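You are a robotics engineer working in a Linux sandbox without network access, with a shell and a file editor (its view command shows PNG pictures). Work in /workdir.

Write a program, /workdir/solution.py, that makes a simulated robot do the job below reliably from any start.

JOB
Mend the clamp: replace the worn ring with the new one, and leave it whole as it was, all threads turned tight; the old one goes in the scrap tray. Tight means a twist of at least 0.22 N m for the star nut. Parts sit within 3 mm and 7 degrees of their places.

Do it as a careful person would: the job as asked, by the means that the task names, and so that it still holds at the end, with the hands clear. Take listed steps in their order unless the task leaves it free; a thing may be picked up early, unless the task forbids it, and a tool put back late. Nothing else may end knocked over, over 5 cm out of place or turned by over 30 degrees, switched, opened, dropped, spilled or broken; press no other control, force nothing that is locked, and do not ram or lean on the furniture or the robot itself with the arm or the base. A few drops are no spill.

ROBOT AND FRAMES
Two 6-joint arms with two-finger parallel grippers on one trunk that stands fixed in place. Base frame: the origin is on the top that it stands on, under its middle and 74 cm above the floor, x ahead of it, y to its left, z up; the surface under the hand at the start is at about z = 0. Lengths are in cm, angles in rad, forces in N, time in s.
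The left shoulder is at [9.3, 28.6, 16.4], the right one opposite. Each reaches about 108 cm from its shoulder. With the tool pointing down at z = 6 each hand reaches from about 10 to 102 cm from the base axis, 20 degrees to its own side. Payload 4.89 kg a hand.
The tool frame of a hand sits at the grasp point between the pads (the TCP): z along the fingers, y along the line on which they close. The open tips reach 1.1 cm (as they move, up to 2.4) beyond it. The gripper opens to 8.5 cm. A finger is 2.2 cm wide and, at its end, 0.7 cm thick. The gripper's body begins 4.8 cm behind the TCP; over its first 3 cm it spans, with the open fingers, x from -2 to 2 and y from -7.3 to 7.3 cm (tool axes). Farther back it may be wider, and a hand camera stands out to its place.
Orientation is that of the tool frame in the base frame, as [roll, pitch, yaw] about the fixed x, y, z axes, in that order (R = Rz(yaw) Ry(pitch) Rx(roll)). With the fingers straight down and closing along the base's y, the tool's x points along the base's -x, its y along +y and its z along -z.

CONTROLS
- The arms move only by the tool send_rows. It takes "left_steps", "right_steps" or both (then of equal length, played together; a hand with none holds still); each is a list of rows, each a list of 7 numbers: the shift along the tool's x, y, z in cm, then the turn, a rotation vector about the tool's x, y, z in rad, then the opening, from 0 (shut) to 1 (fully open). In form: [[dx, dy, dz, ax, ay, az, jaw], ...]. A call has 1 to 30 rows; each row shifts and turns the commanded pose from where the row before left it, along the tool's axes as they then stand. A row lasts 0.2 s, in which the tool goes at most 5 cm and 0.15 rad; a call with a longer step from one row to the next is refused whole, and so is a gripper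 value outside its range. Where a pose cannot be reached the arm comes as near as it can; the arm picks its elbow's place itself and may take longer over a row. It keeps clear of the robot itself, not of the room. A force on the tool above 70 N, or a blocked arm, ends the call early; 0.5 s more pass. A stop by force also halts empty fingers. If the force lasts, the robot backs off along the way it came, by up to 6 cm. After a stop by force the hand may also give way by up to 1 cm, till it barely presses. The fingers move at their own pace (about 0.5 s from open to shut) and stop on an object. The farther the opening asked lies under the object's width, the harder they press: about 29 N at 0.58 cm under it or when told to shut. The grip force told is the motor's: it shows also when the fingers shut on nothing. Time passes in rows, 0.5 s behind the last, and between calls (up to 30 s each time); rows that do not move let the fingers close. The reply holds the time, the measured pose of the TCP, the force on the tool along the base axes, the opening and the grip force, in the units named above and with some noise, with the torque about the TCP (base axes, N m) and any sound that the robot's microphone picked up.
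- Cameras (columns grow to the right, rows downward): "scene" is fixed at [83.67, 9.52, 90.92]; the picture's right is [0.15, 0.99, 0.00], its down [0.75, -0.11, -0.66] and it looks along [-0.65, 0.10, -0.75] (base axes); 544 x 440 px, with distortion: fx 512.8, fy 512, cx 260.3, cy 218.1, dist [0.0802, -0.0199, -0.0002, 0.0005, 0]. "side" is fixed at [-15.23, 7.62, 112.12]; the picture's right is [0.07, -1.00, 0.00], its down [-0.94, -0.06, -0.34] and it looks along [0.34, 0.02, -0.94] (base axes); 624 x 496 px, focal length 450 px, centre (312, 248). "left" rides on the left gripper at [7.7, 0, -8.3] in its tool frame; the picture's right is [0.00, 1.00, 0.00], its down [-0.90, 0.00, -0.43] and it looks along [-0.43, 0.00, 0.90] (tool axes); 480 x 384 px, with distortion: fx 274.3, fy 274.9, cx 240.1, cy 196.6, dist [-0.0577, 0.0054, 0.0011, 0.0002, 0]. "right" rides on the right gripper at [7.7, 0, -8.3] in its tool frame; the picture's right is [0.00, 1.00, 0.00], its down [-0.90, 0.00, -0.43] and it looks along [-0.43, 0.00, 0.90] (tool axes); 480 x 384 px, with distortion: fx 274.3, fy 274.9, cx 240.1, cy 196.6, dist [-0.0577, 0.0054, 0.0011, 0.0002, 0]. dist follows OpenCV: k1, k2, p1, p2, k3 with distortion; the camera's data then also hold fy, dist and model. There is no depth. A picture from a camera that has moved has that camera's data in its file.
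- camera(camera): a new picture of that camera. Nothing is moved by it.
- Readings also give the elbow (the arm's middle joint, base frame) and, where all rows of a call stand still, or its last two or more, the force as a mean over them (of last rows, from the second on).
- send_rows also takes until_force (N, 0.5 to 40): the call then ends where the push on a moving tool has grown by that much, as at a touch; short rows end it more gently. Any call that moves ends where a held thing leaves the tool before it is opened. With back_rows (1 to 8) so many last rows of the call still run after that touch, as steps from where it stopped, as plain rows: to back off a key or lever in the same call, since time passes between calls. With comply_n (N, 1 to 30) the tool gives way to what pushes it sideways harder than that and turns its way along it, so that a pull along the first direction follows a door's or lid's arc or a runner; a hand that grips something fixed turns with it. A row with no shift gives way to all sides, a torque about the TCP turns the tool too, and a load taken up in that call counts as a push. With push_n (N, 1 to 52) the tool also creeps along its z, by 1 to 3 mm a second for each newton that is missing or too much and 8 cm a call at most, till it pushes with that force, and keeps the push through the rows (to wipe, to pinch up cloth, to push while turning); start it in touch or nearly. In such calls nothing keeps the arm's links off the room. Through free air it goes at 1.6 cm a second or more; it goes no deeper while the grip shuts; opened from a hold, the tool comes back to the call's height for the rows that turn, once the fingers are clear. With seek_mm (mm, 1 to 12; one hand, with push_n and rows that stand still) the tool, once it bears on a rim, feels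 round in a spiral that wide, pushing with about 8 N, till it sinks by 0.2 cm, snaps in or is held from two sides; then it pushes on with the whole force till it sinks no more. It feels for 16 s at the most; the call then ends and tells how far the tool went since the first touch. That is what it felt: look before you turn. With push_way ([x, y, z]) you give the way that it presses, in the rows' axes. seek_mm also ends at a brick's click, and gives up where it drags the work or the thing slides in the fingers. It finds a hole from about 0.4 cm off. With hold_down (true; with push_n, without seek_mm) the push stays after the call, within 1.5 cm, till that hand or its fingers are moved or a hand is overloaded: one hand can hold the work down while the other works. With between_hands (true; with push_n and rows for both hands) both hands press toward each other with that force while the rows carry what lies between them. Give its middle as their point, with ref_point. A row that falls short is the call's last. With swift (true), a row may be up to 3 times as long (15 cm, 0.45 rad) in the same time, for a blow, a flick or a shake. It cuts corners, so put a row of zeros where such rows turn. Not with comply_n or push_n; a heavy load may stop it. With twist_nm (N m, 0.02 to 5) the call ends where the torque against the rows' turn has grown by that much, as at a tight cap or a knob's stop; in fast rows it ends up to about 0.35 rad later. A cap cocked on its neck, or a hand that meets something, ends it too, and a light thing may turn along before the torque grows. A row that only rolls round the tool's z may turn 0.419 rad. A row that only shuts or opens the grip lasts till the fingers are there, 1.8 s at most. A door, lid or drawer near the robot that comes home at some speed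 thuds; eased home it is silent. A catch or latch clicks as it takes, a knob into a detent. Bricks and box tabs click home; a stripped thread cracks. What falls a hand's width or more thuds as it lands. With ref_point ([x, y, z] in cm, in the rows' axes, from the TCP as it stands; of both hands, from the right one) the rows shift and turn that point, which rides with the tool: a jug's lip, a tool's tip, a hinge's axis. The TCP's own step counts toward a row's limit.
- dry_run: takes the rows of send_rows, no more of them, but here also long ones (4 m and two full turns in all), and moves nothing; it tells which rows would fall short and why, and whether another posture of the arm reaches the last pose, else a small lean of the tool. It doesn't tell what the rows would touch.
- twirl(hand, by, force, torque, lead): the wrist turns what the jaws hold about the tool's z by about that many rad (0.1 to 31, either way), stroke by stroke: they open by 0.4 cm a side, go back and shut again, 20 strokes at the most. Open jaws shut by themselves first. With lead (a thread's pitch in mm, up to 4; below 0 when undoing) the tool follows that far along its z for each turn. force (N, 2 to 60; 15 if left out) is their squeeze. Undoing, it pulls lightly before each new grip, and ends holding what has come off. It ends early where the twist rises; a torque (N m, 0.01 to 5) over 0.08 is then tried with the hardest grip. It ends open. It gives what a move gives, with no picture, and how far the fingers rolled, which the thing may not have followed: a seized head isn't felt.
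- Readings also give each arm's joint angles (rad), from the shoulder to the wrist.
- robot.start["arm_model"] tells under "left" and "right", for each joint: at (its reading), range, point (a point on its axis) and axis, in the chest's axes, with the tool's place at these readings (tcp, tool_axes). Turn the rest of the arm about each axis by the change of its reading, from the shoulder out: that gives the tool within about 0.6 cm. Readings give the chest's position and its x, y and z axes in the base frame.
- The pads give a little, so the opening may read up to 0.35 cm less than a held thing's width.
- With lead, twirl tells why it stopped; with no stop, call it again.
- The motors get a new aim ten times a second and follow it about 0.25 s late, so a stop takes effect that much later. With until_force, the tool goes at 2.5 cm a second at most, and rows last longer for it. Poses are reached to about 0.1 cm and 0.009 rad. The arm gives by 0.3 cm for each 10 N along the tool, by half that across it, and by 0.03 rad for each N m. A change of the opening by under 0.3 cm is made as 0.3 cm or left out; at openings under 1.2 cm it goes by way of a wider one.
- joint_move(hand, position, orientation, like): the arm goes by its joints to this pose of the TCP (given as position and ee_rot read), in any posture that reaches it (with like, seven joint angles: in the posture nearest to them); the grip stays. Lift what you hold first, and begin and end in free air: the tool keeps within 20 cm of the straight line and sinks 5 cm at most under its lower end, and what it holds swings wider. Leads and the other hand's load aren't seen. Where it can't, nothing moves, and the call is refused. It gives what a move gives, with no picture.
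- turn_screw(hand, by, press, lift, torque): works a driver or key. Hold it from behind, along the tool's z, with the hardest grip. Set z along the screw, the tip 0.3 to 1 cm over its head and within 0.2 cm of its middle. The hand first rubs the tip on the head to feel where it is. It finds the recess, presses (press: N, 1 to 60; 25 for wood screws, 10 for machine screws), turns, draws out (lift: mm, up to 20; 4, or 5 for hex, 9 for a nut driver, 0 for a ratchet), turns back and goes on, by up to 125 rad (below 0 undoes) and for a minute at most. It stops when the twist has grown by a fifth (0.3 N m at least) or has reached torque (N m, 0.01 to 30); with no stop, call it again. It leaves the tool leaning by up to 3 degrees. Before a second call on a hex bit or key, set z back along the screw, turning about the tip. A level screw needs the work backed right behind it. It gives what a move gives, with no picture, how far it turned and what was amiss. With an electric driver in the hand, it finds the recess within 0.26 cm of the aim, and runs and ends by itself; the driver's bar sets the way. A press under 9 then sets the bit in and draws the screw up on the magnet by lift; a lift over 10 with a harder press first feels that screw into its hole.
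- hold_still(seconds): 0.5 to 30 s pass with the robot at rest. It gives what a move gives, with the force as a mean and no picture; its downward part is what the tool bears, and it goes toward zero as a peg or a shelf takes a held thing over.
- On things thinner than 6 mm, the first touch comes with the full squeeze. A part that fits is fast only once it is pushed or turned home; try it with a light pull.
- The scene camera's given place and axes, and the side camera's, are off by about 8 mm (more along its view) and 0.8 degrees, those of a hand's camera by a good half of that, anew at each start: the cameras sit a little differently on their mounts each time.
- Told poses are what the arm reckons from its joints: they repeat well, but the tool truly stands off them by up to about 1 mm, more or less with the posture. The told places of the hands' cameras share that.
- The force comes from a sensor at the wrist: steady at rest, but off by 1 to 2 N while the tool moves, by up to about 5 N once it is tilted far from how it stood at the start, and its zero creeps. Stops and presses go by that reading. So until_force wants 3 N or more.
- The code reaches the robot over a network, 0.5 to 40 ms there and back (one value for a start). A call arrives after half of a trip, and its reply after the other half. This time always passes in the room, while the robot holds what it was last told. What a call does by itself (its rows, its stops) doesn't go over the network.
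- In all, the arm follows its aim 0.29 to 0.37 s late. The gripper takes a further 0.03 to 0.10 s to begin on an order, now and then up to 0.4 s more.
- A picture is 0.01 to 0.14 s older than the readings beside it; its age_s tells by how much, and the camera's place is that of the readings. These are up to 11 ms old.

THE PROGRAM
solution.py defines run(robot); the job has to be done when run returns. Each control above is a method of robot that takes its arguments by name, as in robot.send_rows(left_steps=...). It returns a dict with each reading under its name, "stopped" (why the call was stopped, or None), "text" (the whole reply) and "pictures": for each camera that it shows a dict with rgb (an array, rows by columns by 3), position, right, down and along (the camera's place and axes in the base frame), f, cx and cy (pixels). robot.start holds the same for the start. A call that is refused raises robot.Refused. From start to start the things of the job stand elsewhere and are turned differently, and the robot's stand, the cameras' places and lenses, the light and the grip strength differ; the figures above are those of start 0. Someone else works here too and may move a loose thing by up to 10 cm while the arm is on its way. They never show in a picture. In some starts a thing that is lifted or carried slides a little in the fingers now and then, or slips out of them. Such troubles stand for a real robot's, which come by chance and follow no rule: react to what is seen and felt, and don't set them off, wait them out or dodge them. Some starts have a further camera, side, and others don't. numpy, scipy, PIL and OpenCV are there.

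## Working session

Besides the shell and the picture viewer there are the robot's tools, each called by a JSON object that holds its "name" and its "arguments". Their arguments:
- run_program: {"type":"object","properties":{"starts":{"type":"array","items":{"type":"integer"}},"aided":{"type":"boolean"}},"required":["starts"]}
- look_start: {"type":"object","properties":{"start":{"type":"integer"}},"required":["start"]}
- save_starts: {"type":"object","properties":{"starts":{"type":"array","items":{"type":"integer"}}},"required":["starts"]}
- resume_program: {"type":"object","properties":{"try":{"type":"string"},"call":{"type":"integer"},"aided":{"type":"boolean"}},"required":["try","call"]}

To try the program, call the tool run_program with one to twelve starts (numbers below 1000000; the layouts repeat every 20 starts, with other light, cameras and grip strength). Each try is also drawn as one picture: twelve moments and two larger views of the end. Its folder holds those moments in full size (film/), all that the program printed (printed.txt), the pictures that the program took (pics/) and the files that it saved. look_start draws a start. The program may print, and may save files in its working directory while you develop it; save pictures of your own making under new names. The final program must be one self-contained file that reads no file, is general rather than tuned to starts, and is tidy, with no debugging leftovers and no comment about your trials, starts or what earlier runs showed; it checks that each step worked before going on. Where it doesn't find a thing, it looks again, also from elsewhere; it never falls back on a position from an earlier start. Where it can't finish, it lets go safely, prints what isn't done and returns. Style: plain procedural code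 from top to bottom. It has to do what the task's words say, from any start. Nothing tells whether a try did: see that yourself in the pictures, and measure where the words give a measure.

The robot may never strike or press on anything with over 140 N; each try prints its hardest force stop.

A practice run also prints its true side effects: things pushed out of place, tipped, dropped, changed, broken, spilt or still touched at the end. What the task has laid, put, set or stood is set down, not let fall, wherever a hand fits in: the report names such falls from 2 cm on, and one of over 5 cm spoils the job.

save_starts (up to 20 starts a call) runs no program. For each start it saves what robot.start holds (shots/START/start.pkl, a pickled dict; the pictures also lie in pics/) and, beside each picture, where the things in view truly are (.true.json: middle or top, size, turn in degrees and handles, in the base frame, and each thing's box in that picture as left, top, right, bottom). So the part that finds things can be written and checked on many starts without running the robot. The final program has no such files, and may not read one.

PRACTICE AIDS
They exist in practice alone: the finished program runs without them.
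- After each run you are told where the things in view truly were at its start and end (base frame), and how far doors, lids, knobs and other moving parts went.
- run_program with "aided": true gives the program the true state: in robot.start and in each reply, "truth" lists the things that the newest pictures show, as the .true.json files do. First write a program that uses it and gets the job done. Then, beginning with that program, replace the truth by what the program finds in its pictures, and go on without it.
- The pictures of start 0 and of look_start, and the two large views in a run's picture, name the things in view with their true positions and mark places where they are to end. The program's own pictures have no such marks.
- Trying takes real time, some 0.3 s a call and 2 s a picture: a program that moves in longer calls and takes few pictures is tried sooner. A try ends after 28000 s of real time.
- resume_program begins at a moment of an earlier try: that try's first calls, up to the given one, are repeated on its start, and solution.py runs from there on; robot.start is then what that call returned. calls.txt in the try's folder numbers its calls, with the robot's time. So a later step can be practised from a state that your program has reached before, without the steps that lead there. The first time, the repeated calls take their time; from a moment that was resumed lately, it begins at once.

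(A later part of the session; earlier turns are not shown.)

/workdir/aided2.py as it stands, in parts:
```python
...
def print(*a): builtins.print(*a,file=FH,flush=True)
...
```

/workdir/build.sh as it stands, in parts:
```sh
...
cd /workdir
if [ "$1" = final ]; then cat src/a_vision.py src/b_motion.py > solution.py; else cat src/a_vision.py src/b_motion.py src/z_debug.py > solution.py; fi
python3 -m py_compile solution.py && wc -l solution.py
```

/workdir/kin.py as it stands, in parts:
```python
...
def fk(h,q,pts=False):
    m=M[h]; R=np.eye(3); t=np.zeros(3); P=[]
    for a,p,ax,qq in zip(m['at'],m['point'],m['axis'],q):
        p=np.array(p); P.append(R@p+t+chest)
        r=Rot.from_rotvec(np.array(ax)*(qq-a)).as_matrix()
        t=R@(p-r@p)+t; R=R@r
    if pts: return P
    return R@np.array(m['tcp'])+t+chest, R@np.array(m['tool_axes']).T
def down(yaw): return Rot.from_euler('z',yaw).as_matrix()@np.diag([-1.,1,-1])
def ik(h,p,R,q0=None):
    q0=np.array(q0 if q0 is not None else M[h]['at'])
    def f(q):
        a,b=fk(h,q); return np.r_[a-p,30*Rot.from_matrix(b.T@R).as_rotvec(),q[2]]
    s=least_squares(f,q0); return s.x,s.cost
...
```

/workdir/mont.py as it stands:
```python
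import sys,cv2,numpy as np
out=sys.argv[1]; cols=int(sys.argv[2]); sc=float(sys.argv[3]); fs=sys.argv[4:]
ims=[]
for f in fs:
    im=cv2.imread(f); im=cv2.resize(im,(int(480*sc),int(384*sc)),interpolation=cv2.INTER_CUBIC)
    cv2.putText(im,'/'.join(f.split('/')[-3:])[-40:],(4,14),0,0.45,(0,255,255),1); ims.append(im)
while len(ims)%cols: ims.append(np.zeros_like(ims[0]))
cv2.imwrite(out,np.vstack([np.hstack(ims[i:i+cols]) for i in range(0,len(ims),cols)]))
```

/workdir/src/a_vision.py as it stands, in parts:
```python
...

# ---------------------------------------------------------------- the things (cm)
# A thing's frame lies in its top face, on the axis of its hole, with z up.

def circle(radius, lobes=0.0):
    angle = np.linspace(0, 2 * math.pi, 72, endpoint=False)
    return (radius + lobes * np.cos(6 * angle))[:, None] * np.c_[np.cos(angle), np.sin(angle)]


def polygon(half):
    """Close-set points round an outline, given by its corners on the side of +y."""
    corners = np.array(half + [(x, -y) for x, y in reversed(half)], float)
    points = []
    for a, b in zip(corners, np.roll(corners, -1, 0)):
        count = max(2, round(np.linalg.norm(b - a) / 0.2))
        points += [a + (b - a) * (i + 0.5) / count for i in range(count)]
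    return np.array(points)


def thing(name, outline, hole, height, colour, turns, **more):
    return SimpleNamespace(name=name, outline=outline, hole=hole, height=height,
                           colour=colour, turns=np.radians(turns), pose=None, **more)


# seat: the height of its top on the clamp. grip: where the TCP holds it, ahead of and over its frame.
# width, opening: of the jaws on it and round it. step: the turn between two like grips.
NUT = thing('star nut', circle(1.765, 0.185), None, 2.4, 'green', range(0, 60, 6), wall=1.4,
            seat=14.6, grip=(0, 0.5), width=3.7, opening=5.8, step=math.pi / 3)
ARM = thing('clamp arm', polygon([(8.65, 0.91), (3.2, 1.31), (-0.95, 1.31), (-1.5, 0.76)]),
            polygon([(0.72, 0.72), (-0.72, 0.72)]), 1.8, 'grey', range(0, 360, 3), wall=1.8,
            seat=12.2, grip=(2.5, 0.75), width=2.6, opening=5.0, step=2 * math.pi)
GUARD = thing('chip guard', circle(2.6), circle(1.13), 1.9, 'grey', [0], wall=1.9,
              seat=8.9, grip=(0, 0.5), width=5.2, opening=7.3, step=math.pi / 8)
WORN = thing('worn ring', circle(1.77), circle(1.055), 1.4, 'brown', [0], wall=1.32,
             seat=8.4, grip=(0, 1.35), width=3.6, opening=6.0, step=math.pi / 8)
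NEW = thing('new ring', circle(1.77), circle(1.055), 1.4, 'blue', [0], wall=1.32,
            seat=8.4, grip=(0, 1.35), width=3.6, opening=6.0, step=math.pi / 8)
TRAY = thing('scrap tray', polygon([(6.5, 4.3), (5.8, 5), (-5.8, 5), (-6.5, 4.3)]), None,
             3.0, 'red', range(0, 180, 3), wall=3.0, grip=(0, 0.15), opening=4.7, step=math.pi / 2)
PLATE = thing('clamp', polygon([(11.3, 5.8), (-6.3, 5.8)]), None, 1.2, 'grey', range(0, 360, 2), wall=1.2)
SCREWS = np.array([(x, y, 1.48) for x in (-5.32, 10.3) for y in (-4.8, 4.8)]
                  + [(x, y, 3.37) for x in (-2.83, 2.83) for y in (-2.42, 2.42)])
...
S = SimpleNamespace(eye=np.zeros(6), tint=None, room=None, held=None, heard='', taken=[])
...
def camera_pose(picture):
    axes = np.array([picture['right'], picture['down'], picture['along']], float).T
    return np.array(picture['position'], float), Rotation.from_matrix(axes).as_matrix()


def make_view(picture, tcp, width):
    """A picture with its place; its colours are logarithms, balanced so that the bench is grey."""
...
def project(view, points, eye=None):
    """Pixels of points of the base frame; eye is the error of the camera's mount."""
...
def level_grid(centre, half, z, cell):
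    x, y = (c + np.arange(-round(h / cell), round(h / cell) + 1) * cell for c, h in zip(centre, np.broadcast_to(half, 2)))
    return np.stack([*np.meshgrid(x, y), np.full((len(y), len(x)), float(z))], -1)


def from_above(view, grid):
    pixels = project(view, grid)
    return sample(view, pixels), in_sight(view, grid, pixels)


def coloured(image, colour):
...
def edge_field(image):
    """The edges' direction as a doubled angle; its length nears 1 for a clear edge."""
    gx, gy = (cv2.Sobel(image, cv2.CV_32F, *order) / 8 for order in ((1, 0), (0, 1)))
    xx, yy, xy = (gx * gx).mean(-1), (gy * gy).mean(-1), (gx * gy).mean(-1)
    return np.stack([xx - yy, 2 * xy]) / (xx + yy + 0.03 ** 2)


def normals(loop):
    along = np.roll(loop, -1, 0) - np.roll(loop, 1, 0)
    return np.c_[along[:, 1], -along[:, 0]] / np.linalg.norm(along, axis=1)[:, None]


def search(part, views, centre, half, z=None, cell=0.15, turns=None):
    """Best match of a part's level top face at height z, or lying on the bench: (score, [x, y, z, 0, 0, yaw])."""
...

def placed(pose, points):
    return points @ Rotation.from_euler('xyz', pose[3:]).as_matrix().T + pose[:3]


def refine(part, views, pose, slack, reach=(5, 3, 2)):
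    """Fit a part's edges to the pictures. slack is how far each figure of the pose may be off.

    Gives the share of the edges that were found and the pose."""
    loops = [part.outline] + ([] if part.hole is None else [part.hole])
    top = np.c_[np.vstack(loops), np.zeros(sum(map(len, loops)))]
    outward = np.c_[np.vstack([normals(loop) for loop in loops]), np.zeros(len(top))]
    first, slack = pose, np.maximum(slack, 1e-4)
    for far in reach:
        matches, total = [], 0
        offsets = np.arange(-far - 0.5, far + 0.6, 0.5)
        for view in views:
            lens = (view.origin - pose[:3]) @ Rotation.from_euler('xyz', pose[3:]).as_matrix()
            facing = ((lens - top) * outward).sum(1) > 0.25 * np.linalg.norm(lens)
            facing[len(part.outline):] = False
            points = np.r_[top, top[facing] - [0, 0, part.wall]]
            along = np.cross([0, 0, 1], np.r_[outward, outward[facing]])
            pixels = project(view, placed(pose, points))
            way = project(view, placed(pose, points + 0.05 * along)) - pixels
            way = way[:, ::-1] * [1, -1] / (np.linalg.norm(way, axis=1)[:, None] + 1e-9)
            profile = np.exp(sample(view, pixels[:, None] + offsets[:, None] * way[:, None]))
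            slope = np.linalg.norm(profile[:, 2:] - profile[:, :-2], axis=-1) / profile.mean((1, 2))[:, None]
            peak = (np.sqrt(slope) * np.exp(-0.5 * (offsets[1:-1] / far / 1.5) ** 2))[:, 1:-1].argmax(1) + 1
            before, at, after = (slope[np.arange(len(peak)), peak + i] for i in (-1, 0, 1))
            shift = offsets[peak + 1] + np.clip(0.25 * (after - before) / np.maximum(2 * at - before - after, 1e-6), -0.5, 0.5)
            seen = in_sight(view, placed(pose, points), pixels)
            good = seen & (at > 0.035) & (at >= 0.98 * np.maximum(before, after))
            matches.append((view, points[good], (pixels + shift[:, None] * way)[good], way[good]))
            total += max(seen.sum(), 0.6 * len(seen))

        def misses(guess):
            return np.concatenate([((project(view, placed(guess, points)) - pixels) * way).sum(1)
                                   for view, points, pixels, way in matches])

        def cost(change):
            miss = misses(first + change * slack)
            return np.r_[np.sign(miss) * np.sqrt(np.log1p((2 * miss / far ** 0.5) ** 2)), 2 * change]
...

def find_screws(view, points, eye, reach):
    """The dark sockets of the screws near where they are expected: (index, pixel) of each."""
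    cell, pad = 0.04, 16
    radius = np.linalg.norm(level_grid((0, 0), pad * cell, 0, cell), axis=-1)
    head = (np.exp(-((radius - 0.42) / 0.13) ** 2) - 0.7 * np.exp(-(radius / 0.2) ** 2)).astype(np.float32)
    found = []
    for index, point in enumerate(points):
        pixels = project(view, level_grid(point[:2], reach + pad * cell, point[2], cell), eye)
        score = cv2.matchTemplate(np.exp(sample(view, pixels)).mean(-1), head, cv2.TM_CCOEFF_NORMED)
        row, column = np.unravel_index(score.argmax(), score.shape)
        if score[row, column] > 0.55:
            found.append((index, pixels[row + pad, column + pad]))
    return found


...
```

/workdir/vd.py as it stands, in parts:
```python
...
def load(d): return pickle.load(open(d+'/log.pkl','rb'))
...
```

```bash
cd /workdir && ls runs/024_start0 && python3 mont.py v/m.png 2 1.4 runs/024_start0/x_s*.png; cat runs/024_start0/printed.txt | tail -3; ls shots | wc -l; cat shots/0/pics/*side*.true.json | head -60
```

```text
calls.txt
film
film.png
pics
printed.txt
solution.py
x_scene.png
x_side.png
hardest press of base, trunk or arm so far: 134 N
stops so far: 1
stopped in row 15 (left hand): the arm was blocked (forearm on something outside); the commanded pose is now the measured one
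20
{"time_s": 0.0, "things": [{"name": "new ring", "centre": [3.7, 14.0, 0.7], "size": [3.6, 3.6, 1.4], "yaw": -11.0, "tilt": 0, "foot_top_z": [0.0, 1.4], "box": [286, 324, 301, 340]}, {"name": "clamp arm", "centre": [22.5, 4.4, 11.9], "size": [10.1, 2.6, 3.0], "yaw": -90.0, "tilt": 0, "foot_top_z": [10.4, 13.4], "box": [317, 241, 360, 254]}, {"name": "chip guard", "centre": [22.5, 8.0, 8.0], "size": [5.2, 5.2, 1.9], "yaw": -90.0, "tilt": 0, "foot_top_z": [7.0, 8.9], "box": [313, 245, 334, 263]}, {"name": "star nut", "centre": [22.5, 8.0, 13.4], "size": [3.7, 3.7, 2.4], "yaw": -90.0, "tilt": 0, "foot_top_z": [12.2, 14.6], "box": [315, 235, 332, 252]}, {"name": "swing scrap", "top": [21.5, -16.0, 0.4], "size": [12.4, 9.4], "yaw": -90.0}, {"name": "leaflet", "centre": [47.1, 13.9, 13.3], "size": [42.0, 19.3, 26.5], "yaw": -85.0, "tilt": 0, "foot_top_z": [0.0, 26.5], "box": [214, 99, 396, 210]}, {"name": "leaflet", "centre": [85.1, 7.0, 13.3], "size": [42.0, 19.3, 26.5], "yaw": 90.0, "tilt": 0, "foot_top_z": [0.0, 26.5], "box": [259, 9, 419, 101]}]}
```

View /workdir/v/m.png

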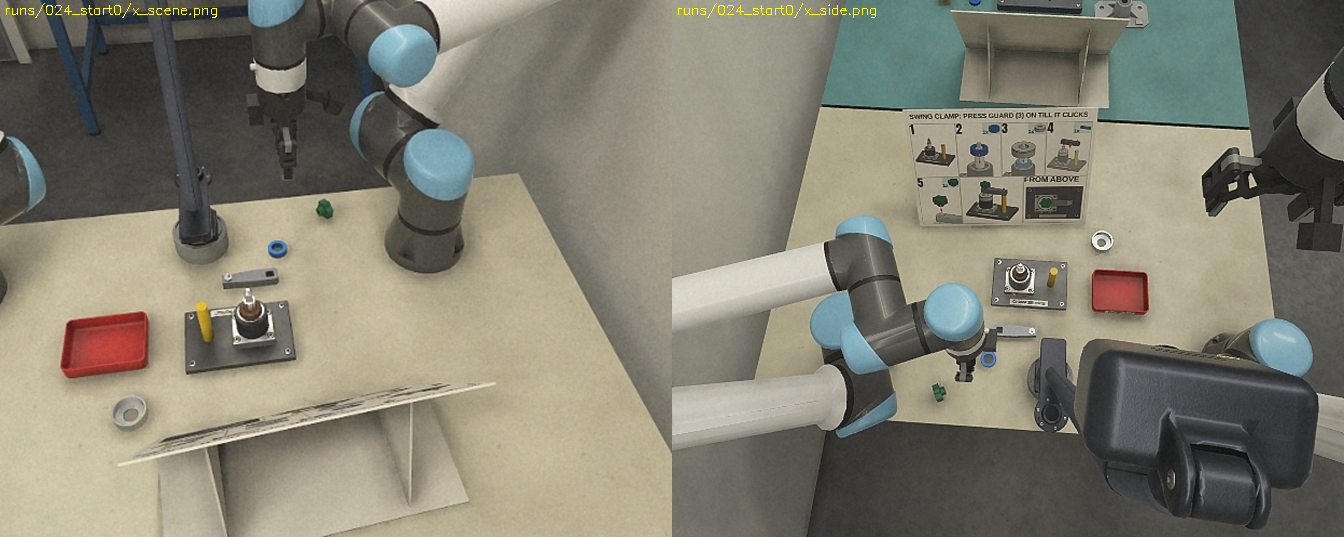

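```bash
cd /workdir && python3 mont.py v/m.png 5 0.7 $(for i in $(seq 0 19); do ls shots/$i/pics/*scene.png; done); python3 - <<'E'
import glob,re,numpy as np,math
from kin import *
for d in sorted(glob.glob('runs/01[78]_*')+glob.glob('runs/022_*')):
    best=(0,)
    seen=set()
    for l in open(d+'/log.txt'):
        m=re.search(r'^(\S+) ([\d.]+) (\[[^\]]*\]) F',l)
        if m:
            p=eval(m[3]); k=tuple(np.round(p))
            if k in seen or math.hypot(p[0]-6,p[1]-42)>36: continue
            seen.add(k)
            b=math.atan2(p[1]-42,p[0]-6)+math.asin(min(1,13.8/math.hypot(p[0]-6,p[1]-42)))
            q,c=ik('left',np.array(p),down(-1.57),q0=[-b,-0.4,0,2.3,1.9,1.57,-b-1.57])
            e=fk('left',q,True)[3]
            if e[1]>best[0]: best=(round(e[1],1),e.round(),p,m[1][-30:])
    print(d,best)
E
```

```text
runs/017_start40 (np.float64(63.3), array([-4., 63., 52.]), [3.89, 14.13, 36.04], '>fetch>pick_up>approach>travel')
runs/017_start44 (np.float64(55.2), array([-6., 55., 55.]), [15.96, 9.93, 35.92], 'survey>look_round>travel')
runs/017_start52 (np.float64(55.3), array([-6., 55., 55.]), [15.94, 10.07, 36.02], 'survey>look_round>travel')
runs/018_start41 (np.float64(55.2), array([-6., 55., 55.]), [15.98, 10.03, 35.96], 'survey>look_round>travel')
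runs/018_start42 (np.float64(57.3), array([-5., 57., 55.]), [10.49, 10.93, 17.96], 'free_the_hand>park>travel')
runs/018_start43 (np.float64(56.2), array([-8., 56., 54.]), [14.94, 12.96, 17.95], 'take_off>park>travel')
runs/018_start45 (np.float64(55.2), array([-6., 55., 55.]), [16.0, 9.98, 36.03], 'survey>look_round>travel')
runs/018_start46 (np.float64(56.5), array([-8., 57., 54.]), [14.49, 12.99, 18.01], 'take_off>park>travel')
runs/018_start47 (np.float64(55.2), array([-6., 55., 55.]), [16.01, 9.92, 35.93], 'survey>look_round>travel')
runs/018_start48 (np.float64(57.7), array([-3., 58., 55.]), [7.83, 10.23, 17.91], '>fetch>pick_up>approach>travel')
runs/018_start49 (np.float64(55.2), array([-6., 55., 55.]), [15.95, 9.98, 35.96], 'survey>look_round>travel')
runs/018_start50 (np.float64(59.7), array([-7., 60., 53.]), [9.36, 13.01, 18.04], 'take_off>park>rise')
runs/018_start51 (np.float64(55.2), array([-6., 55., 55.]), [16.0, 10.0, 36.04], 'survey>look_round>travel')
runs/018_start53 (np.float64(58.8), array([-6., 59., 54.]), [9.47, 12.02, 18.07], 'take_off>park>rise')
runs/018_start54 (np.float64(62.4), array([-11.,  62.,  49.]), [9.21, 16.55, 18.08], '>fetch>pick_up>approach>travel')
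runs/022_start42 (np.float64(55.3), array([-7., 55., 55.]), [15.46, 12.01, 17.99], 'take_off>park>rise')
runs/022_start45 (np.float64(55.2), array([-6., 55., 55.]), [15.97, 9.97, 35.99], 'survey>look_round>travel')
runs/022_start53 (np.float64(58.6), array([-6., 59., 54.]), [9.56, 11.89, 18.08], 'take_off>park>travel')
runs/022_start55 (np.float64(63.2), array([-3., 63., 52.]), [3.06, 13.7, 36.02], 'code><module>>run>run>withdraw')
runs/022_start56 (np.float64(59.4), array([-18.,  59.,  47.]), [13.23, 19.69, 18.03], '>fetch>pick_up>approach>travel')
runs/022_start57 (np.float64(55.3), array([-6., 55., 55.]), [15.92, 10.03, 36.01], 'survey>look_round>travel')
runs/022_start58 (np.float64(58.6), array([-6., 59., 54.]), [9.55, 11.88, 18.02], 'take_off>park>travel')
runs/022_start59 (np.float64(55.9), array([-7., 56., 54.]), [14.5, 12.04, 17.98], 'take_off>park>travel')
runs/022_start60 (np.float64(63.5), array([-4., 63., 52.]), [3.79, 14.25, 35.99], '>fetch>pick_up>approach>travel')
runs/022_start61 (np.float64(55.2), array([-6., 55., 55.]), [15.95, 10.01, 36.05], 'survey>look_round>travel')
runs/022_start62 (np.float64(55.3), array([-7., 55., 55.]), [15.43, 11.97, 17.91], 'take_off>park>travel')
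runs/022_start63 (np.float64(57.1), array([-10.,  57.,  53.]), [14.44, 14.06, 17.99], 'take_off>park>rise')
```

View /workdir/v/m.png

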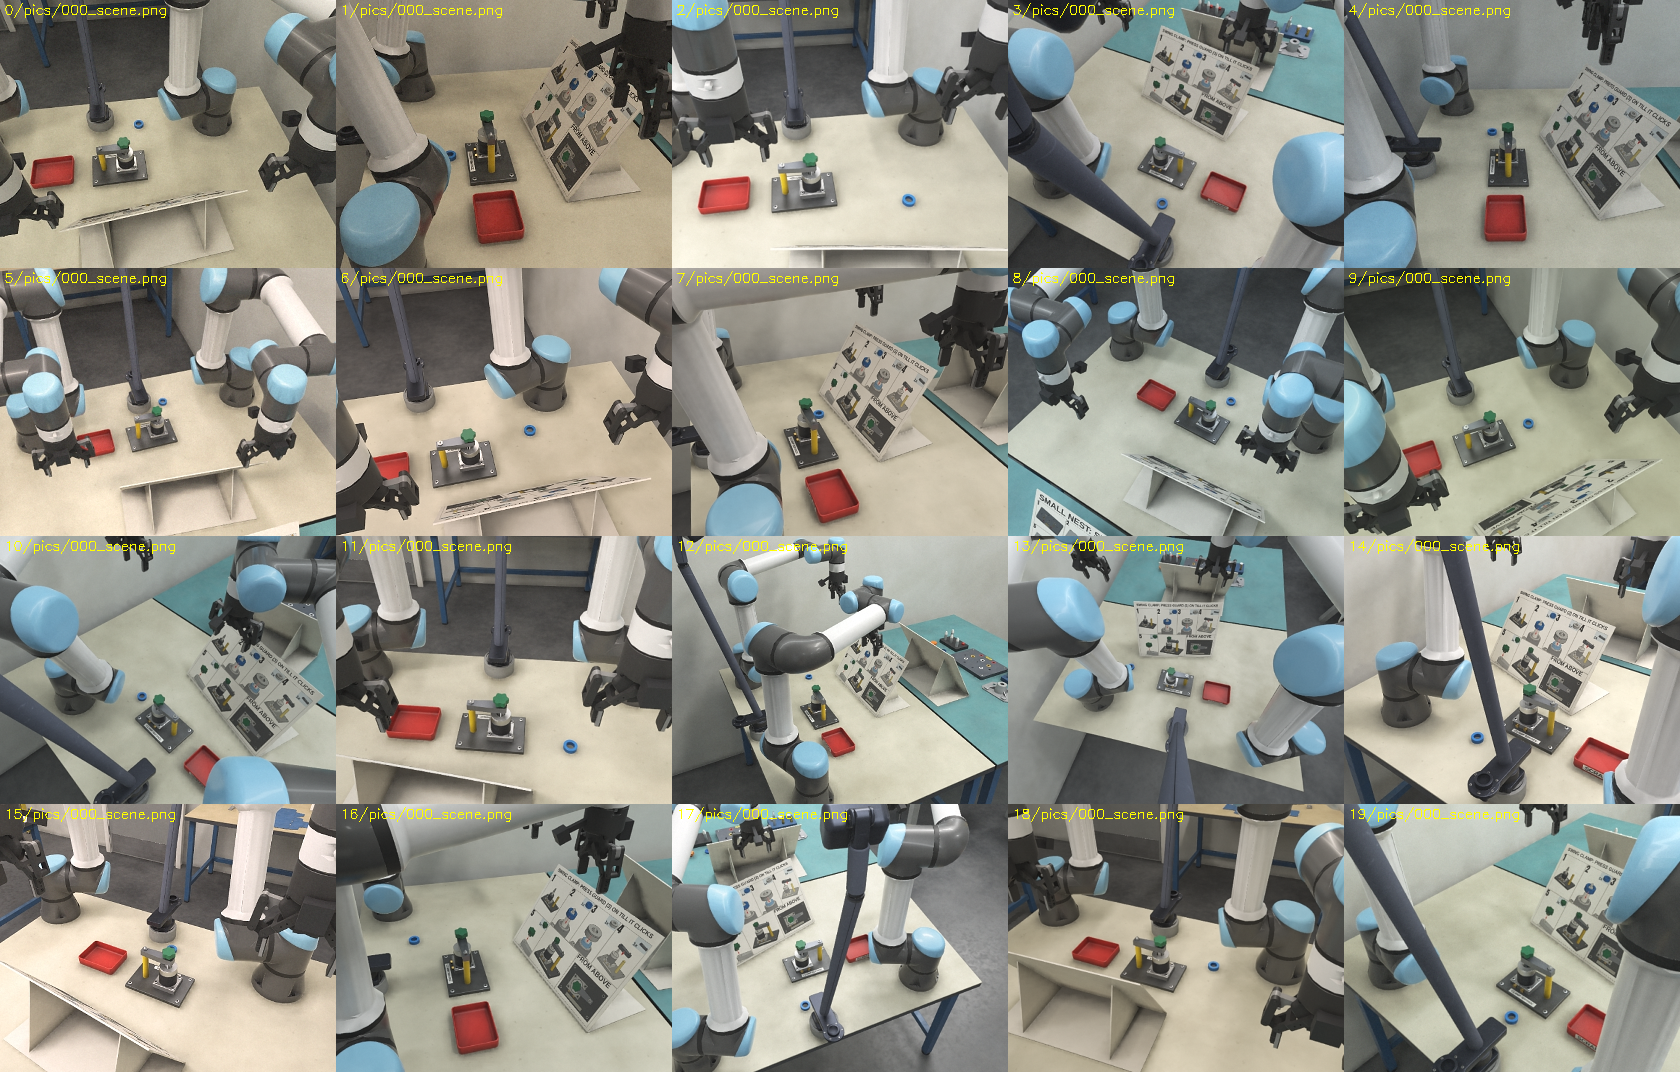

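```bash
cd /workdir && cat > edge.py <<'E'
import pickle,cv2,numpy as np,json
tiles=[]
for i in range(20):
    s=pickle.load(open(f'shots/{i}/start.pkl','rb')); T=json.load(open(f'shots/{i}/pics/000_scene.true.json'))['things']
    n=[t for t in T if t['name']=='star nut']; n=n[0]['centre'] if n else None
    best=None
    x,y=np.meshgrid(np.arange(80,-30,-0.5),np.arange(90,-70,-0.5),indexing='ij'); P=np.stack([x,y,0*x],-1)
    acc=np.zeros(P.shape,np.uint8)
    for c in ('left','scene','side'):
        if c not in s['pictures']: continue
        p=s['pictures'][c]; L=(P-p['position'])@np.array([p['right'],p['down'],p['along']]).T
        u,v=L[...,0]/L[...,2],L[...,1]/L[...,2]; k=p.get('dist',np.zeros(5)); r=u*u+v*v; g=1+r*(k[0]+r*k[1])
        U,V=(p['cx']+p['f']*u*g).astype(np.float32),(p['cy']+p['f']*v*g).astype(np.float32)
        im=cv2.remap(p['rgb'],U,V,1); m=(U>0)&(V>0)&(U<p['rgb'].shape[1])&(V<p['rgb'].shape[0])&(L[...,2]>0)&(r<1.5)
        acc[m]=im[m]
    acc=acc[:,:,::-1].copy()
    for yy in (70,60,50,-50): cv2.line(acc,(int((90-yy)*2),0),(int((90-yy)*2),12),(0,0,255),1); cv2.line(acc,(int((90-yy)*2),100),(int((90-yy)*2),106),(0,0,255),1)
    cv2.putText(acc,f'{i} {n[:2] if n else None}',(70,14),0,0.5,(0,0,255),1); tiles.append(acc)
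cv2.imwrite('v/m.png',np.vstack([np.hstack(tiles[i:i+5]) for i in range(0,20,5)]))
E
python3 edge.py
```

```text
(no output)
```

View /workdir/v/m.png

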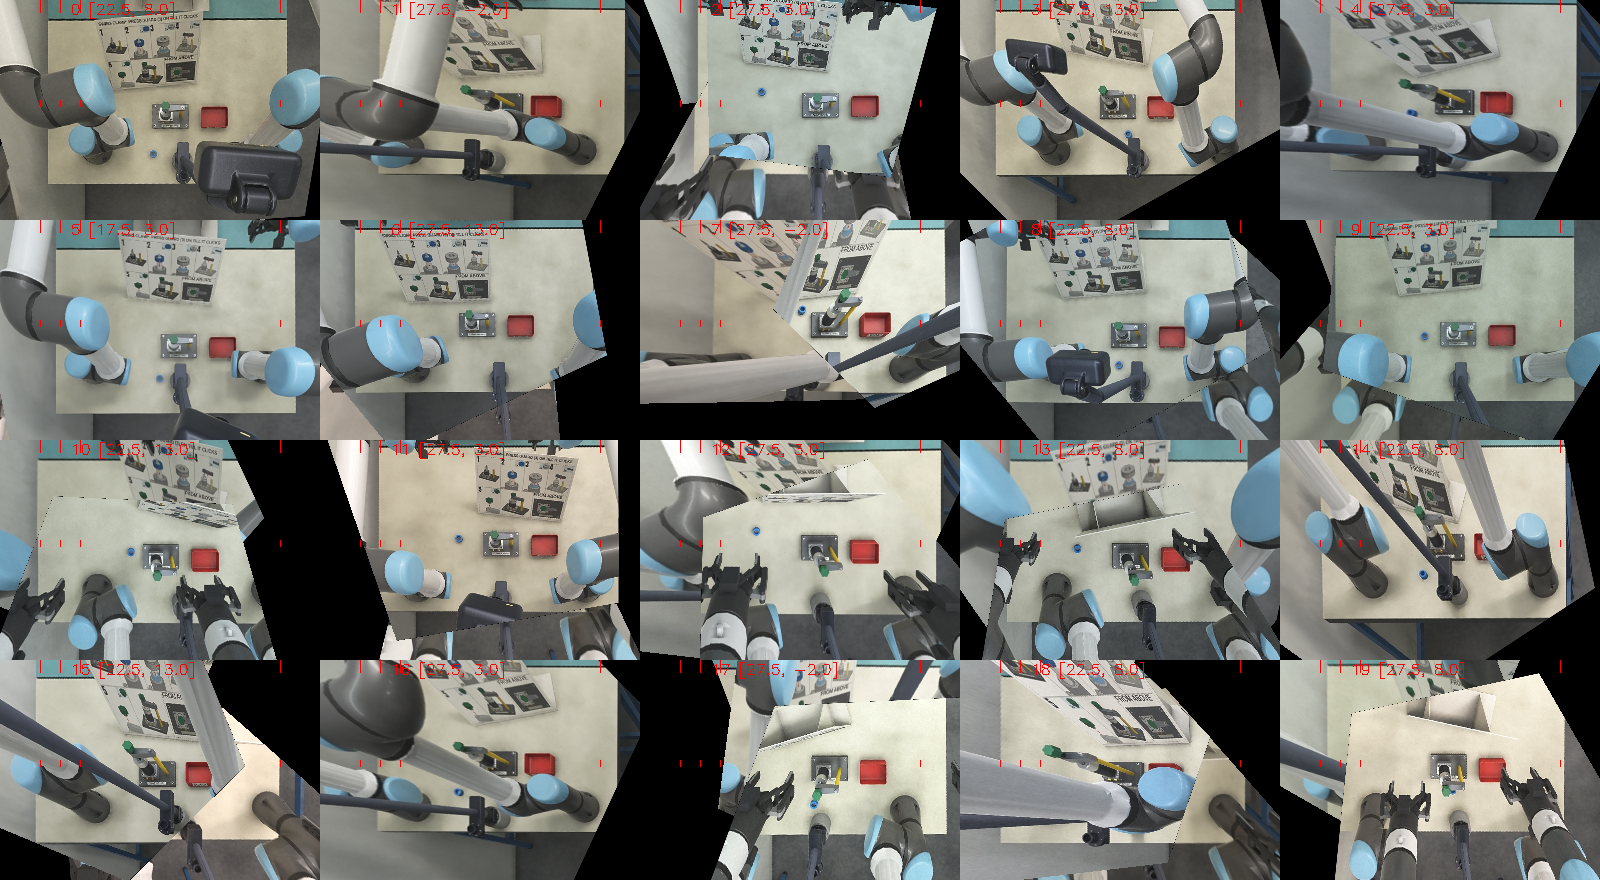

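```bash
cd /workdir && cp -r src src_v1 && python3 - <<'E'
p='src/a_vision.py'; s=open(p).read()
head=s[:s.index('# ---------------------------------------------------------------- the things (cm)')]
things='''# ---------------------------------------------------------------- the things (cm)
# A thing's frame lies in its top face, on the axis of its hole, with z up. A pose is the frame's
# [x, y, z, roll, pitch, yaw]. A shape is a list of prisms: (outline, top, bottom, solid or cut out).

def circle(radius, lobes=0.0):
    angle = np.linspace(0, 2 * math.pi, round(32 * radius), endpoint=False)
    return (radius + lobes * np.cos(6 * angle))[:, None] * np.c_[np.cos(angle), np.sin(angle)]


def polygon(half):
    """Close-set points round an outline, given by its corners on the side of +y."""
    corners = np.array(half + [(x, -y) for x, y in reversed(half)], float)
    points = []
    for a, b in zip(corners, np.roll(corners, -1, 0)):
        count = max(2, round(np.linalg.norm(b - a) / 0.2))
        points += [a + (b - a) * (i + 0.5) / count for i in range(count)]
    return np.array(points)


def within(shape, points):
    """Which points lie in a shape's material."""
    solid = np.zeros(points.shape[:-1], bool)
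    for outline, top, bottom, filled in shape:
        rim, spot = ((each[..., :2] - outline.mean(0)) @ [1, 1j] for each in (outline, points))
        inside = np.abs(spot) < np.interp(np.angle(spot), np.angle(rim), np.abs(rim), period=2 * math.pi)
        solid[inside & (points[..., 2] < top) & (points[..., 2] > bottom)] = filled
    return solid


def rims(shape):
    """Points on a shape's outer edges: for each its place, the edge's way and a place just in the material."""
    found = []
    for outline, top, bottom, _ in shape:
        along = np.c_[np.roll(outline, -1, 0) - np.roll(outline, 1, 0), np.zeros(len(outline))]
        along /= np.linalg.norm(along, axis=1)[:, None]
        for z in (top, bottom):
            points = np.c_[outline, np.full(len(outline), z)]
            near = np.array([points + i * np.cross(along, [0, 0, 1]) + [0, 0, j] for i in (-0.08, 0.08) for j in (-0.08, 0.08)])
            solid = within(shape, near)
            found.append(np.stack([points, along, (near * solid[..., None]).sum(0)], 1)[solid.sum(0) == 1])
    return np.concatenate(found)


def thing(name, colour, shape, rests, **more):
    """rests: the ways it can lie on the bench, each as its roll and the yaws to try, in degrees."""
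    edges, poses = rims(shape), []
    for roll, yaws in rests:
        height = -Rotation.from_euler('x', roll, degrees=True).apply(edges[:, 0])[:, 2].min()
        poses += [[0, 0, height, math.radians(roll), 0, math.radians(yaw)] for yaw in yaws]
    return SimpleNamespace(name=name, colour=colour, shape=shape, rims=edges, rests=np.array(poses),
                           outline=shape[0][0], height=poses[0][2], pose=None, **more)


# seat: the height of its top on the clamp. grip: where the TCP holds it, ahead of and over its frame.
# width, opening: of the jaws on it and round it. step: the turn between two like grips.
ANY_YAW = range(0, 360, 12)
RING = [(circle(1.77), 0, -1.4, True), (circle(1.055), 0, -1.4, False)]
NUT = thing('star nut', 'green',
            [(circle(1.765, 0.185), 0, -1.4, True), (circle(0.9), -1.4, -2.4, True), (circle(0.4), -1.4, -2.4, False)],
            [(0, range(0, 60, 6)), (46, ANY_YAW), (90, ANY_YAW), (180, range(0, 60, 6))],
            seat=14.6, grip=(0, 0.5), width=3.7, opening=5.8, step=math.pi / 3)
ARM = thing('clamp arm', 'grey',
            [(polygon([(8.65, 0.91), (3.2, 1.31), (-0.95, 1.31), (-1.5, 0.76)]), 0, -1.8, True),
             (polygon([(0.72, 0.72), (-0.72, 0.72)]), 0, -1.8, False), (circle(0.5) + [7.7, 0], 0.5, 0, True)],
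            [(roll, range(0, 360, 4)) for roll in (0, -90, 90)],
            seat=12.2, grip=(2.5, 0.75), width=2.6, opening=5.0, step=2 * math.pi)
GUARD = thing('chip guard', 'grey',
              [(circle(2.6), 0, -1.9, True), (circle(1.13), 0, -0.5, False), (circle(2.3), -0.5, -1.9, False)],
              [(0, [0]), (90, ANY_YAW), (180, [0])],
              seat=8.9, grip=(0, 0.5), width=5.2, opening=7.3, step=math.pi / 8)
WORN = thing('worn ring', 'brown', RING, [(0, [0]), (90, range(0, 180, 12))],
             seat=8.4, grip=(0, 1.35), width=3.6, opening=6.0, step=math.pi / 8)
NEW = thing('new ring', 'blue', RING, [(0, [0]), (90, range(0, 180, 12))],
            seat=8.4, grip=(0, 1.35), width=3.6, opening=6.0, step=math.pi / 8)
TRAY = thing('scrap tray', 'red', [(polygon([(6.5, 4.3), (5.8, 5), (-5.8, 5), (-6.5, 4.3)]), 0, -3, True)],
             [(0, range(0, 180, 4))], grip=(0, 0.15), opening=4.7, step=math.pi / 2)
PLATE = thing('clamp', 'grey', [(polygon([(11.3, 5.8), (-6.3, 5.8)]), 0, -1.2, True)], [(0, range(0, 360, 2))])
'''
rest=s[s.index('SCREWS = np.array'):]
a=rest.index('def normals(loop):'); b=rest.index('def find_screws')
mid='''def placed(pose, points):
    return points @ Rotation.from_euler('xyz', pose[3:]).as_matrix().T + pose[:3]


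def rims_in_view(part, pose, view):
    """The points of a part's edges that its own body does not hide."""
    points, _, inner = np.moveaxis(part.rims, 1, 0)
    rays = (view.origin - pose[:3]) @ Rotation.from_euler('xyz', pose[3:]).as_matrix() - points
    rays /= np.linalg.norm(rays, axis=1)[:, None]
    steps = np.array([0.15, 0.3, 0.6, 1, 1.5, 2.2, 3, 4])[:, None, None]
    return part.rims[~within(part.shape, 1.1 * points - 0.1 * inner + steps * rays).any(0)]


def search(part, views, centre, half, poses, cell=0.15):
    """The best match of a part in any of these poses, shifted about over a level square: (score, pose)."""
    z = np.median([placed(pose, part.rims[:, 0])[:, 2].max() for pose in poses]) - 0.3
    pad = math.ceil((np.linalg.norm(part.rims[:, 0], axis=1).max() + 1.5) / cell)
    grid = level_grid(centre[:2], half + pad * cell, z, cell)
    middle, places = np.r_[centre[:2], 0, 0, 0, 0], grid[pad:-pad, pad:-pad]
    layers, count = [], 0
    for view in views:
        image, seen = from_above(view, grid)
        if seen[pad:-pad, pad:-pad].any():
            fields = np.dstack([*edge_field(image), coloured(image, part.colour)]) * seen[..., None]
            layers.append((view, fields.astype(np.float32)))
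            count = count + seen[pad:-pad, pad:-pad]
    best = (0.0, poses[0] + middle)
    for pose in poses + middle if layers else []:
        edges = tint = length = 0
        for view, fields in layers:
            points, along, inner = np.moveaxis(rims_in_view(part, pose, view), 1, 0)
            rays = placed(pose, np.array([points, points + 0.1 * along, 3 * inner - 2 * points])) - view.origin
            spot, ahead, inside = (view.origin + rays * (z - view.origin[2]) / rays[..., 2:])[..., :2] - centre[:2]
            way = ((ahead - spot) @ [1, 1j]) ** 2
            kernels = np.zeros((2 * pad + 1, 2 * pad + 1, 3), np.float32)
            for layer, (at, value) in enumerate(((spot, -np.cos(np.angle(way))), (spot, -np.sin(np.angle(way))), (inside, 1))):
                column, row = np.clip(np.rint(at / cell).astype(int) + pad, 0, 2 * pad).T
                np.add.at(kernels[..., layer], (row, column), value / len(at))
            edges = edges + cv2.matchTemplate(fields[..., :2], kernels[..., :2], cv2.TM_CCORR)
            tint = tint + cv2.matchTemplate(fields[..., 2], kernels[..., 2], cv2.TM_CCORR)
            length += len(points) / len(layers)
        score = edges / np.maximum(count, 1) * np.minimum(tint / np.maximum(count, 1) / 0.6, 1)
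        row, column = np.unravel_index(score.argmax(), score.shape)
        if DBG is not None: DBG.append((float(score[row, column]), length, np.r_[places[row, column, :2] - centre[:2], 0, 0, 0, 0] + pose))
        if score[row, column] > best[0]:
            best = (float(score[row, column]), np.r_[places[row, column, :2], pose[2:]])
    return best

DBG = None


def refine(part, views, pose, slack, reach=(5, 3, 2)):
    """Fit a part's edges to the pictures. slack is how far each figure of the pose may be off.

    Gives the share of the edges that were found and the pose."""
    first, slack = pose, np.maximum(slack, 1e-4)
    for far in reach:
        matches, total = [], 0
        offsets = np.arange(-far - 0.5, far + 0.6, 0.5)
        for view in views:
            points, along, _ = np.moveaxis(rims_in_view(part, pose, view), 1, 0)
'''
old=rest[a:b]; tail=old[old.index('            pixels = project(view, placed(pose, points))'):]
rest=rest[:a]+mid+tail+rest[b:]
open(p,'w').write(head+things+rest)
E
cat > t7.py <<'E'
import pickle,time,sys,glob
exec(open('src/a_vision.py').read())
np.set_printoptions(precision=2,suppress=True,linewidth=200)
P={'star nut':NUT,'clamp arm':ARM,'chip guard':GUARD,'new ring':NEW,'worn ring':WORN}
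def begin(d):
    st=pickle.load(open(d+'/state.pkl','rb')); S.eye,S.tint,S.room,S.mount_place,S.mount_axes,PLATE.pose,TRAY.pose=[st[k] for k in 'eye tint room mp ma plate tray'.split()]
    return pickle.load(open(d+'/log.pkl','rb'))
def V(e): return make_view(e['pic'],np.array(e['read']['left_position']),e['read']['left_width'])
def draw(part,pose,view,sc=4,half=50):
    p=project(view,placed(pose,rims_in_view(part,pose,view)[:,0])); c=np.clip(p.mean(0).astype(int),half,[479-half,383-half])
    im=cv2.resize(view.picture['rgb'][c[1]-half:c[1]+half,c[0]-half:c[0]+half,::-1],None,fx=sc,fy=sc,interpolation=cv2.INTER_CUBIC)
    for q in ((p-c+half+0.5)*sc-0.5).astype(int): cv2.circle(im,tuple(q.tolist()),1,(0,0,255),-1)
    return im
if __name__=='__main__':
    tiles=[]
    for d,i,t in pickle.load(open('odd.pkl','rb')):
        L=begin(d); p=P[t['name']]
        if 'look_round' in L[i+4]['name'] or not L[i+4]['name'].endswith('_run_look'): print('skip',d); continue
        views=[V(e) for e in L[i+4:i+7]]; DBG=[]; t0=time.time()
        c=np.array(t['centre'])+[0.7,-0.4,0]
        s,x=search(p,views,c,5 if p is ARM else 2.5,p.rests); t1=time.time()
        by={}
        for sc,ln,po in DBG:
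            k=round(math.degrees(po[3])); by[k]=max(by.get(k,(0,)),(round(sc,2),round(ln)))
        q,y=refine(p,views,x,[.5,.5,.4,.2,.2,.2])
        print(d[-6:],t['name'],t['tilt'],by,'t%.1f'%(t1-t0),'share %.2f'%q,'tilt %.0f'%math.degrees(math.acos(placed(np.r_[0,0,0,y[3:]],np.array([0,0,1.]))[2])),placed(y,np.array([3.56*(p is ARM),0,-p.height/2]))-t['centre'])
        tiles.append(draw(p,y,V(L[i+8]),2,65))
    while len(tiles)%6: tiles.append(tiles[0]*0)
    cv2.imwrite('v/m.png',np.vstack([np.hstack(tiles[i:i+6]) for i in range(0,len(tiles),6)]))
E
python3 t7.py
```

```text
start0 chip guard 180 {0: (0.73, 189), 90: (0.24, 177), 180: (0.77, 247)} t0.4 share 0.75 tilt 180 [-0.02  0.06 -0.  ]
skip runs/023_start0
start0 new ring 180 {0: (0.91, 135), 90: (0.23, 120)} t0.2 share 0.83 tilt 2 [0.01 0.03 0.04]
start1 chip guard 180 {0: (0.75, 191), 90: (0.24, 180), 180: (0.79, 248)} t0.4 share 0.79 tilt 180 [ 0.04 -0.02 -0.05]
start1 star nut 180 {0: (0.62, 81), 46: (0.52, 90), 90: (0.22, 101), 180: (0.78, 123)} t0.9 share 0.83 tilt 180 [-0.04  0.02 -0.04]
start1 new ring 180 {0: (0.91, 135), 90: (0.24, 121)} t0.2 share 0.71 tilt 1 [ 0.03 -0.02  0.01]
start2 chip guard 180 {0: (0.74, 190), 90: (0.21, 187), 180: (0.79, 248)} t0.4 share 0.76 tilt 180 [ 0.05  0.01 -0.07]
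start2 star nut 160 {0: (0.66, 83), 46: (0.55, 83), 90: (0.27, 110), 180: (0.62, 125)} t0.9 share 0.79 tilt 14 [ 0.   -0.27 -1.07]
start2 new ring 180 {0: (0.91, 135), 90: (0.22, 120)} t0.2 share 0.78 tilt 1 [ 0.05 -0.05 -0.03]
start3 chip guard 180 {0: (0.71, 190), 90: (0.23, 188), 180: (0.76, 248)} t0.2 share 0.72 tilt 179 [-0.03 -0.01 -0.06]
start3 star nut 180 {0: (0.61, 83), 46: (0.51, 83), 90: (0.26, 115), 180: (0.76, 125)} t0.5 share 0.79 tilt 179 [ 0.04 -0.02  0.02]
start3 clamp arm 90 {0: (0.49, 236), -90: (0.5, 222), 90: (0.52, 221)} t4.2 share 0.76 tilt 90 [ 0.44 -0.37 -0.06]
start3 new ring 180 {0: (0.89, 135), 90: (0.24, 120)} t0.1 share 0.79 tilt 1 [-0.01 -0.    0.07]
start4 chip guard 180 {0: (0.76, 189), 90: (0.27, 178), 180: (0.81, 248)} t0.2 share 0.79 tilt 179 [-0.04  0.04  0.04]
start4 star nut 180 {0: (0.58, 80), 46: (0.48, 90), 90: (0.25, 115), 180: (0.72, 122)} t0.4 share 0.81 tilt 180 [0.01 0.08 0.08]
start4 clamp arm 90 {0: (0.49, 230), -90: (0.52, 225), 90: (0.51, 219)} t3.9 share 0.79 tilt 90 [0.63 0.19 0.02]
start4 new ring 90 {0: (0.28, 135), 90: (0.71, 120)} t0.1 share 0.76 tilt 91 [ 0.02 -0.06 -0.04]
start6 chip guard 180 {0: (0.77, 189), 90: (0.23, 188), 180: (0.82, 248)} t0.2 share 0.74 tilt 180 [0.05 0.02 0.  ]
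start6 star nut 180 {0: (0.64, 83), 46: (0.51, 83), 90: (0.28, 115), 180: (0.74, 125)} t0.5 share 0.80 tilt 180 [ 0.01 -0.04  0.04]
start6 new ring 180 {0: (0.91, 135), 90: (0.22, 120)} t0.1 share 0.78 tilt 1 [ 0.04 -0.05 -0.03]
start7 chip guard 180 {0: (0.76, 190), 90: (0.24, 187), 180: (0.79, 248)} t0.2 share 0.77 tilt 180 [-0.03  0.04 -0.  ]
start7 star nut 46 {0: (0.66, 81), 46: (0.77, 92), 90: (0.31, 105), 180: (0.43, 123)} t0.6 share 0.84 tilt 44 [-0.   -0.02 -0.01]
start7 new ring 90 {0: (0.29, 135), 90: (0.7, 120)} t0.1 share 0.68 tilt 87 [-0.01 -0.1  -0.18]
start8 chip guard 141 {0: (0.44, 189), 90: (0.32, 196), 180: (0.42, 248)} t0.2 share 0.48 tilt 8 [ 0.39 -0.06 -0.94]
start8 star nut 46 {0: (0.63, 81), 46: (0.59, 88), 90: (0.22, 110), 180: (0.44, 124)} t0.4 share 0.47 tilt 9 [-0.31 -0.15 -0.5 ]
start8 clamp arm 14 {0: (0.37, 224), -90: (0.37, 187), 90: (0.37, 219)} t3.9 share 0.38 tilt 3 [ 0.07  0.19 -1.48]
start8 new ring 180 {0: (0.9, 135), 90: (0.23, 120)} t0.1 share 0.84 tilt 2 [-0.    0.03  0.  ]
```

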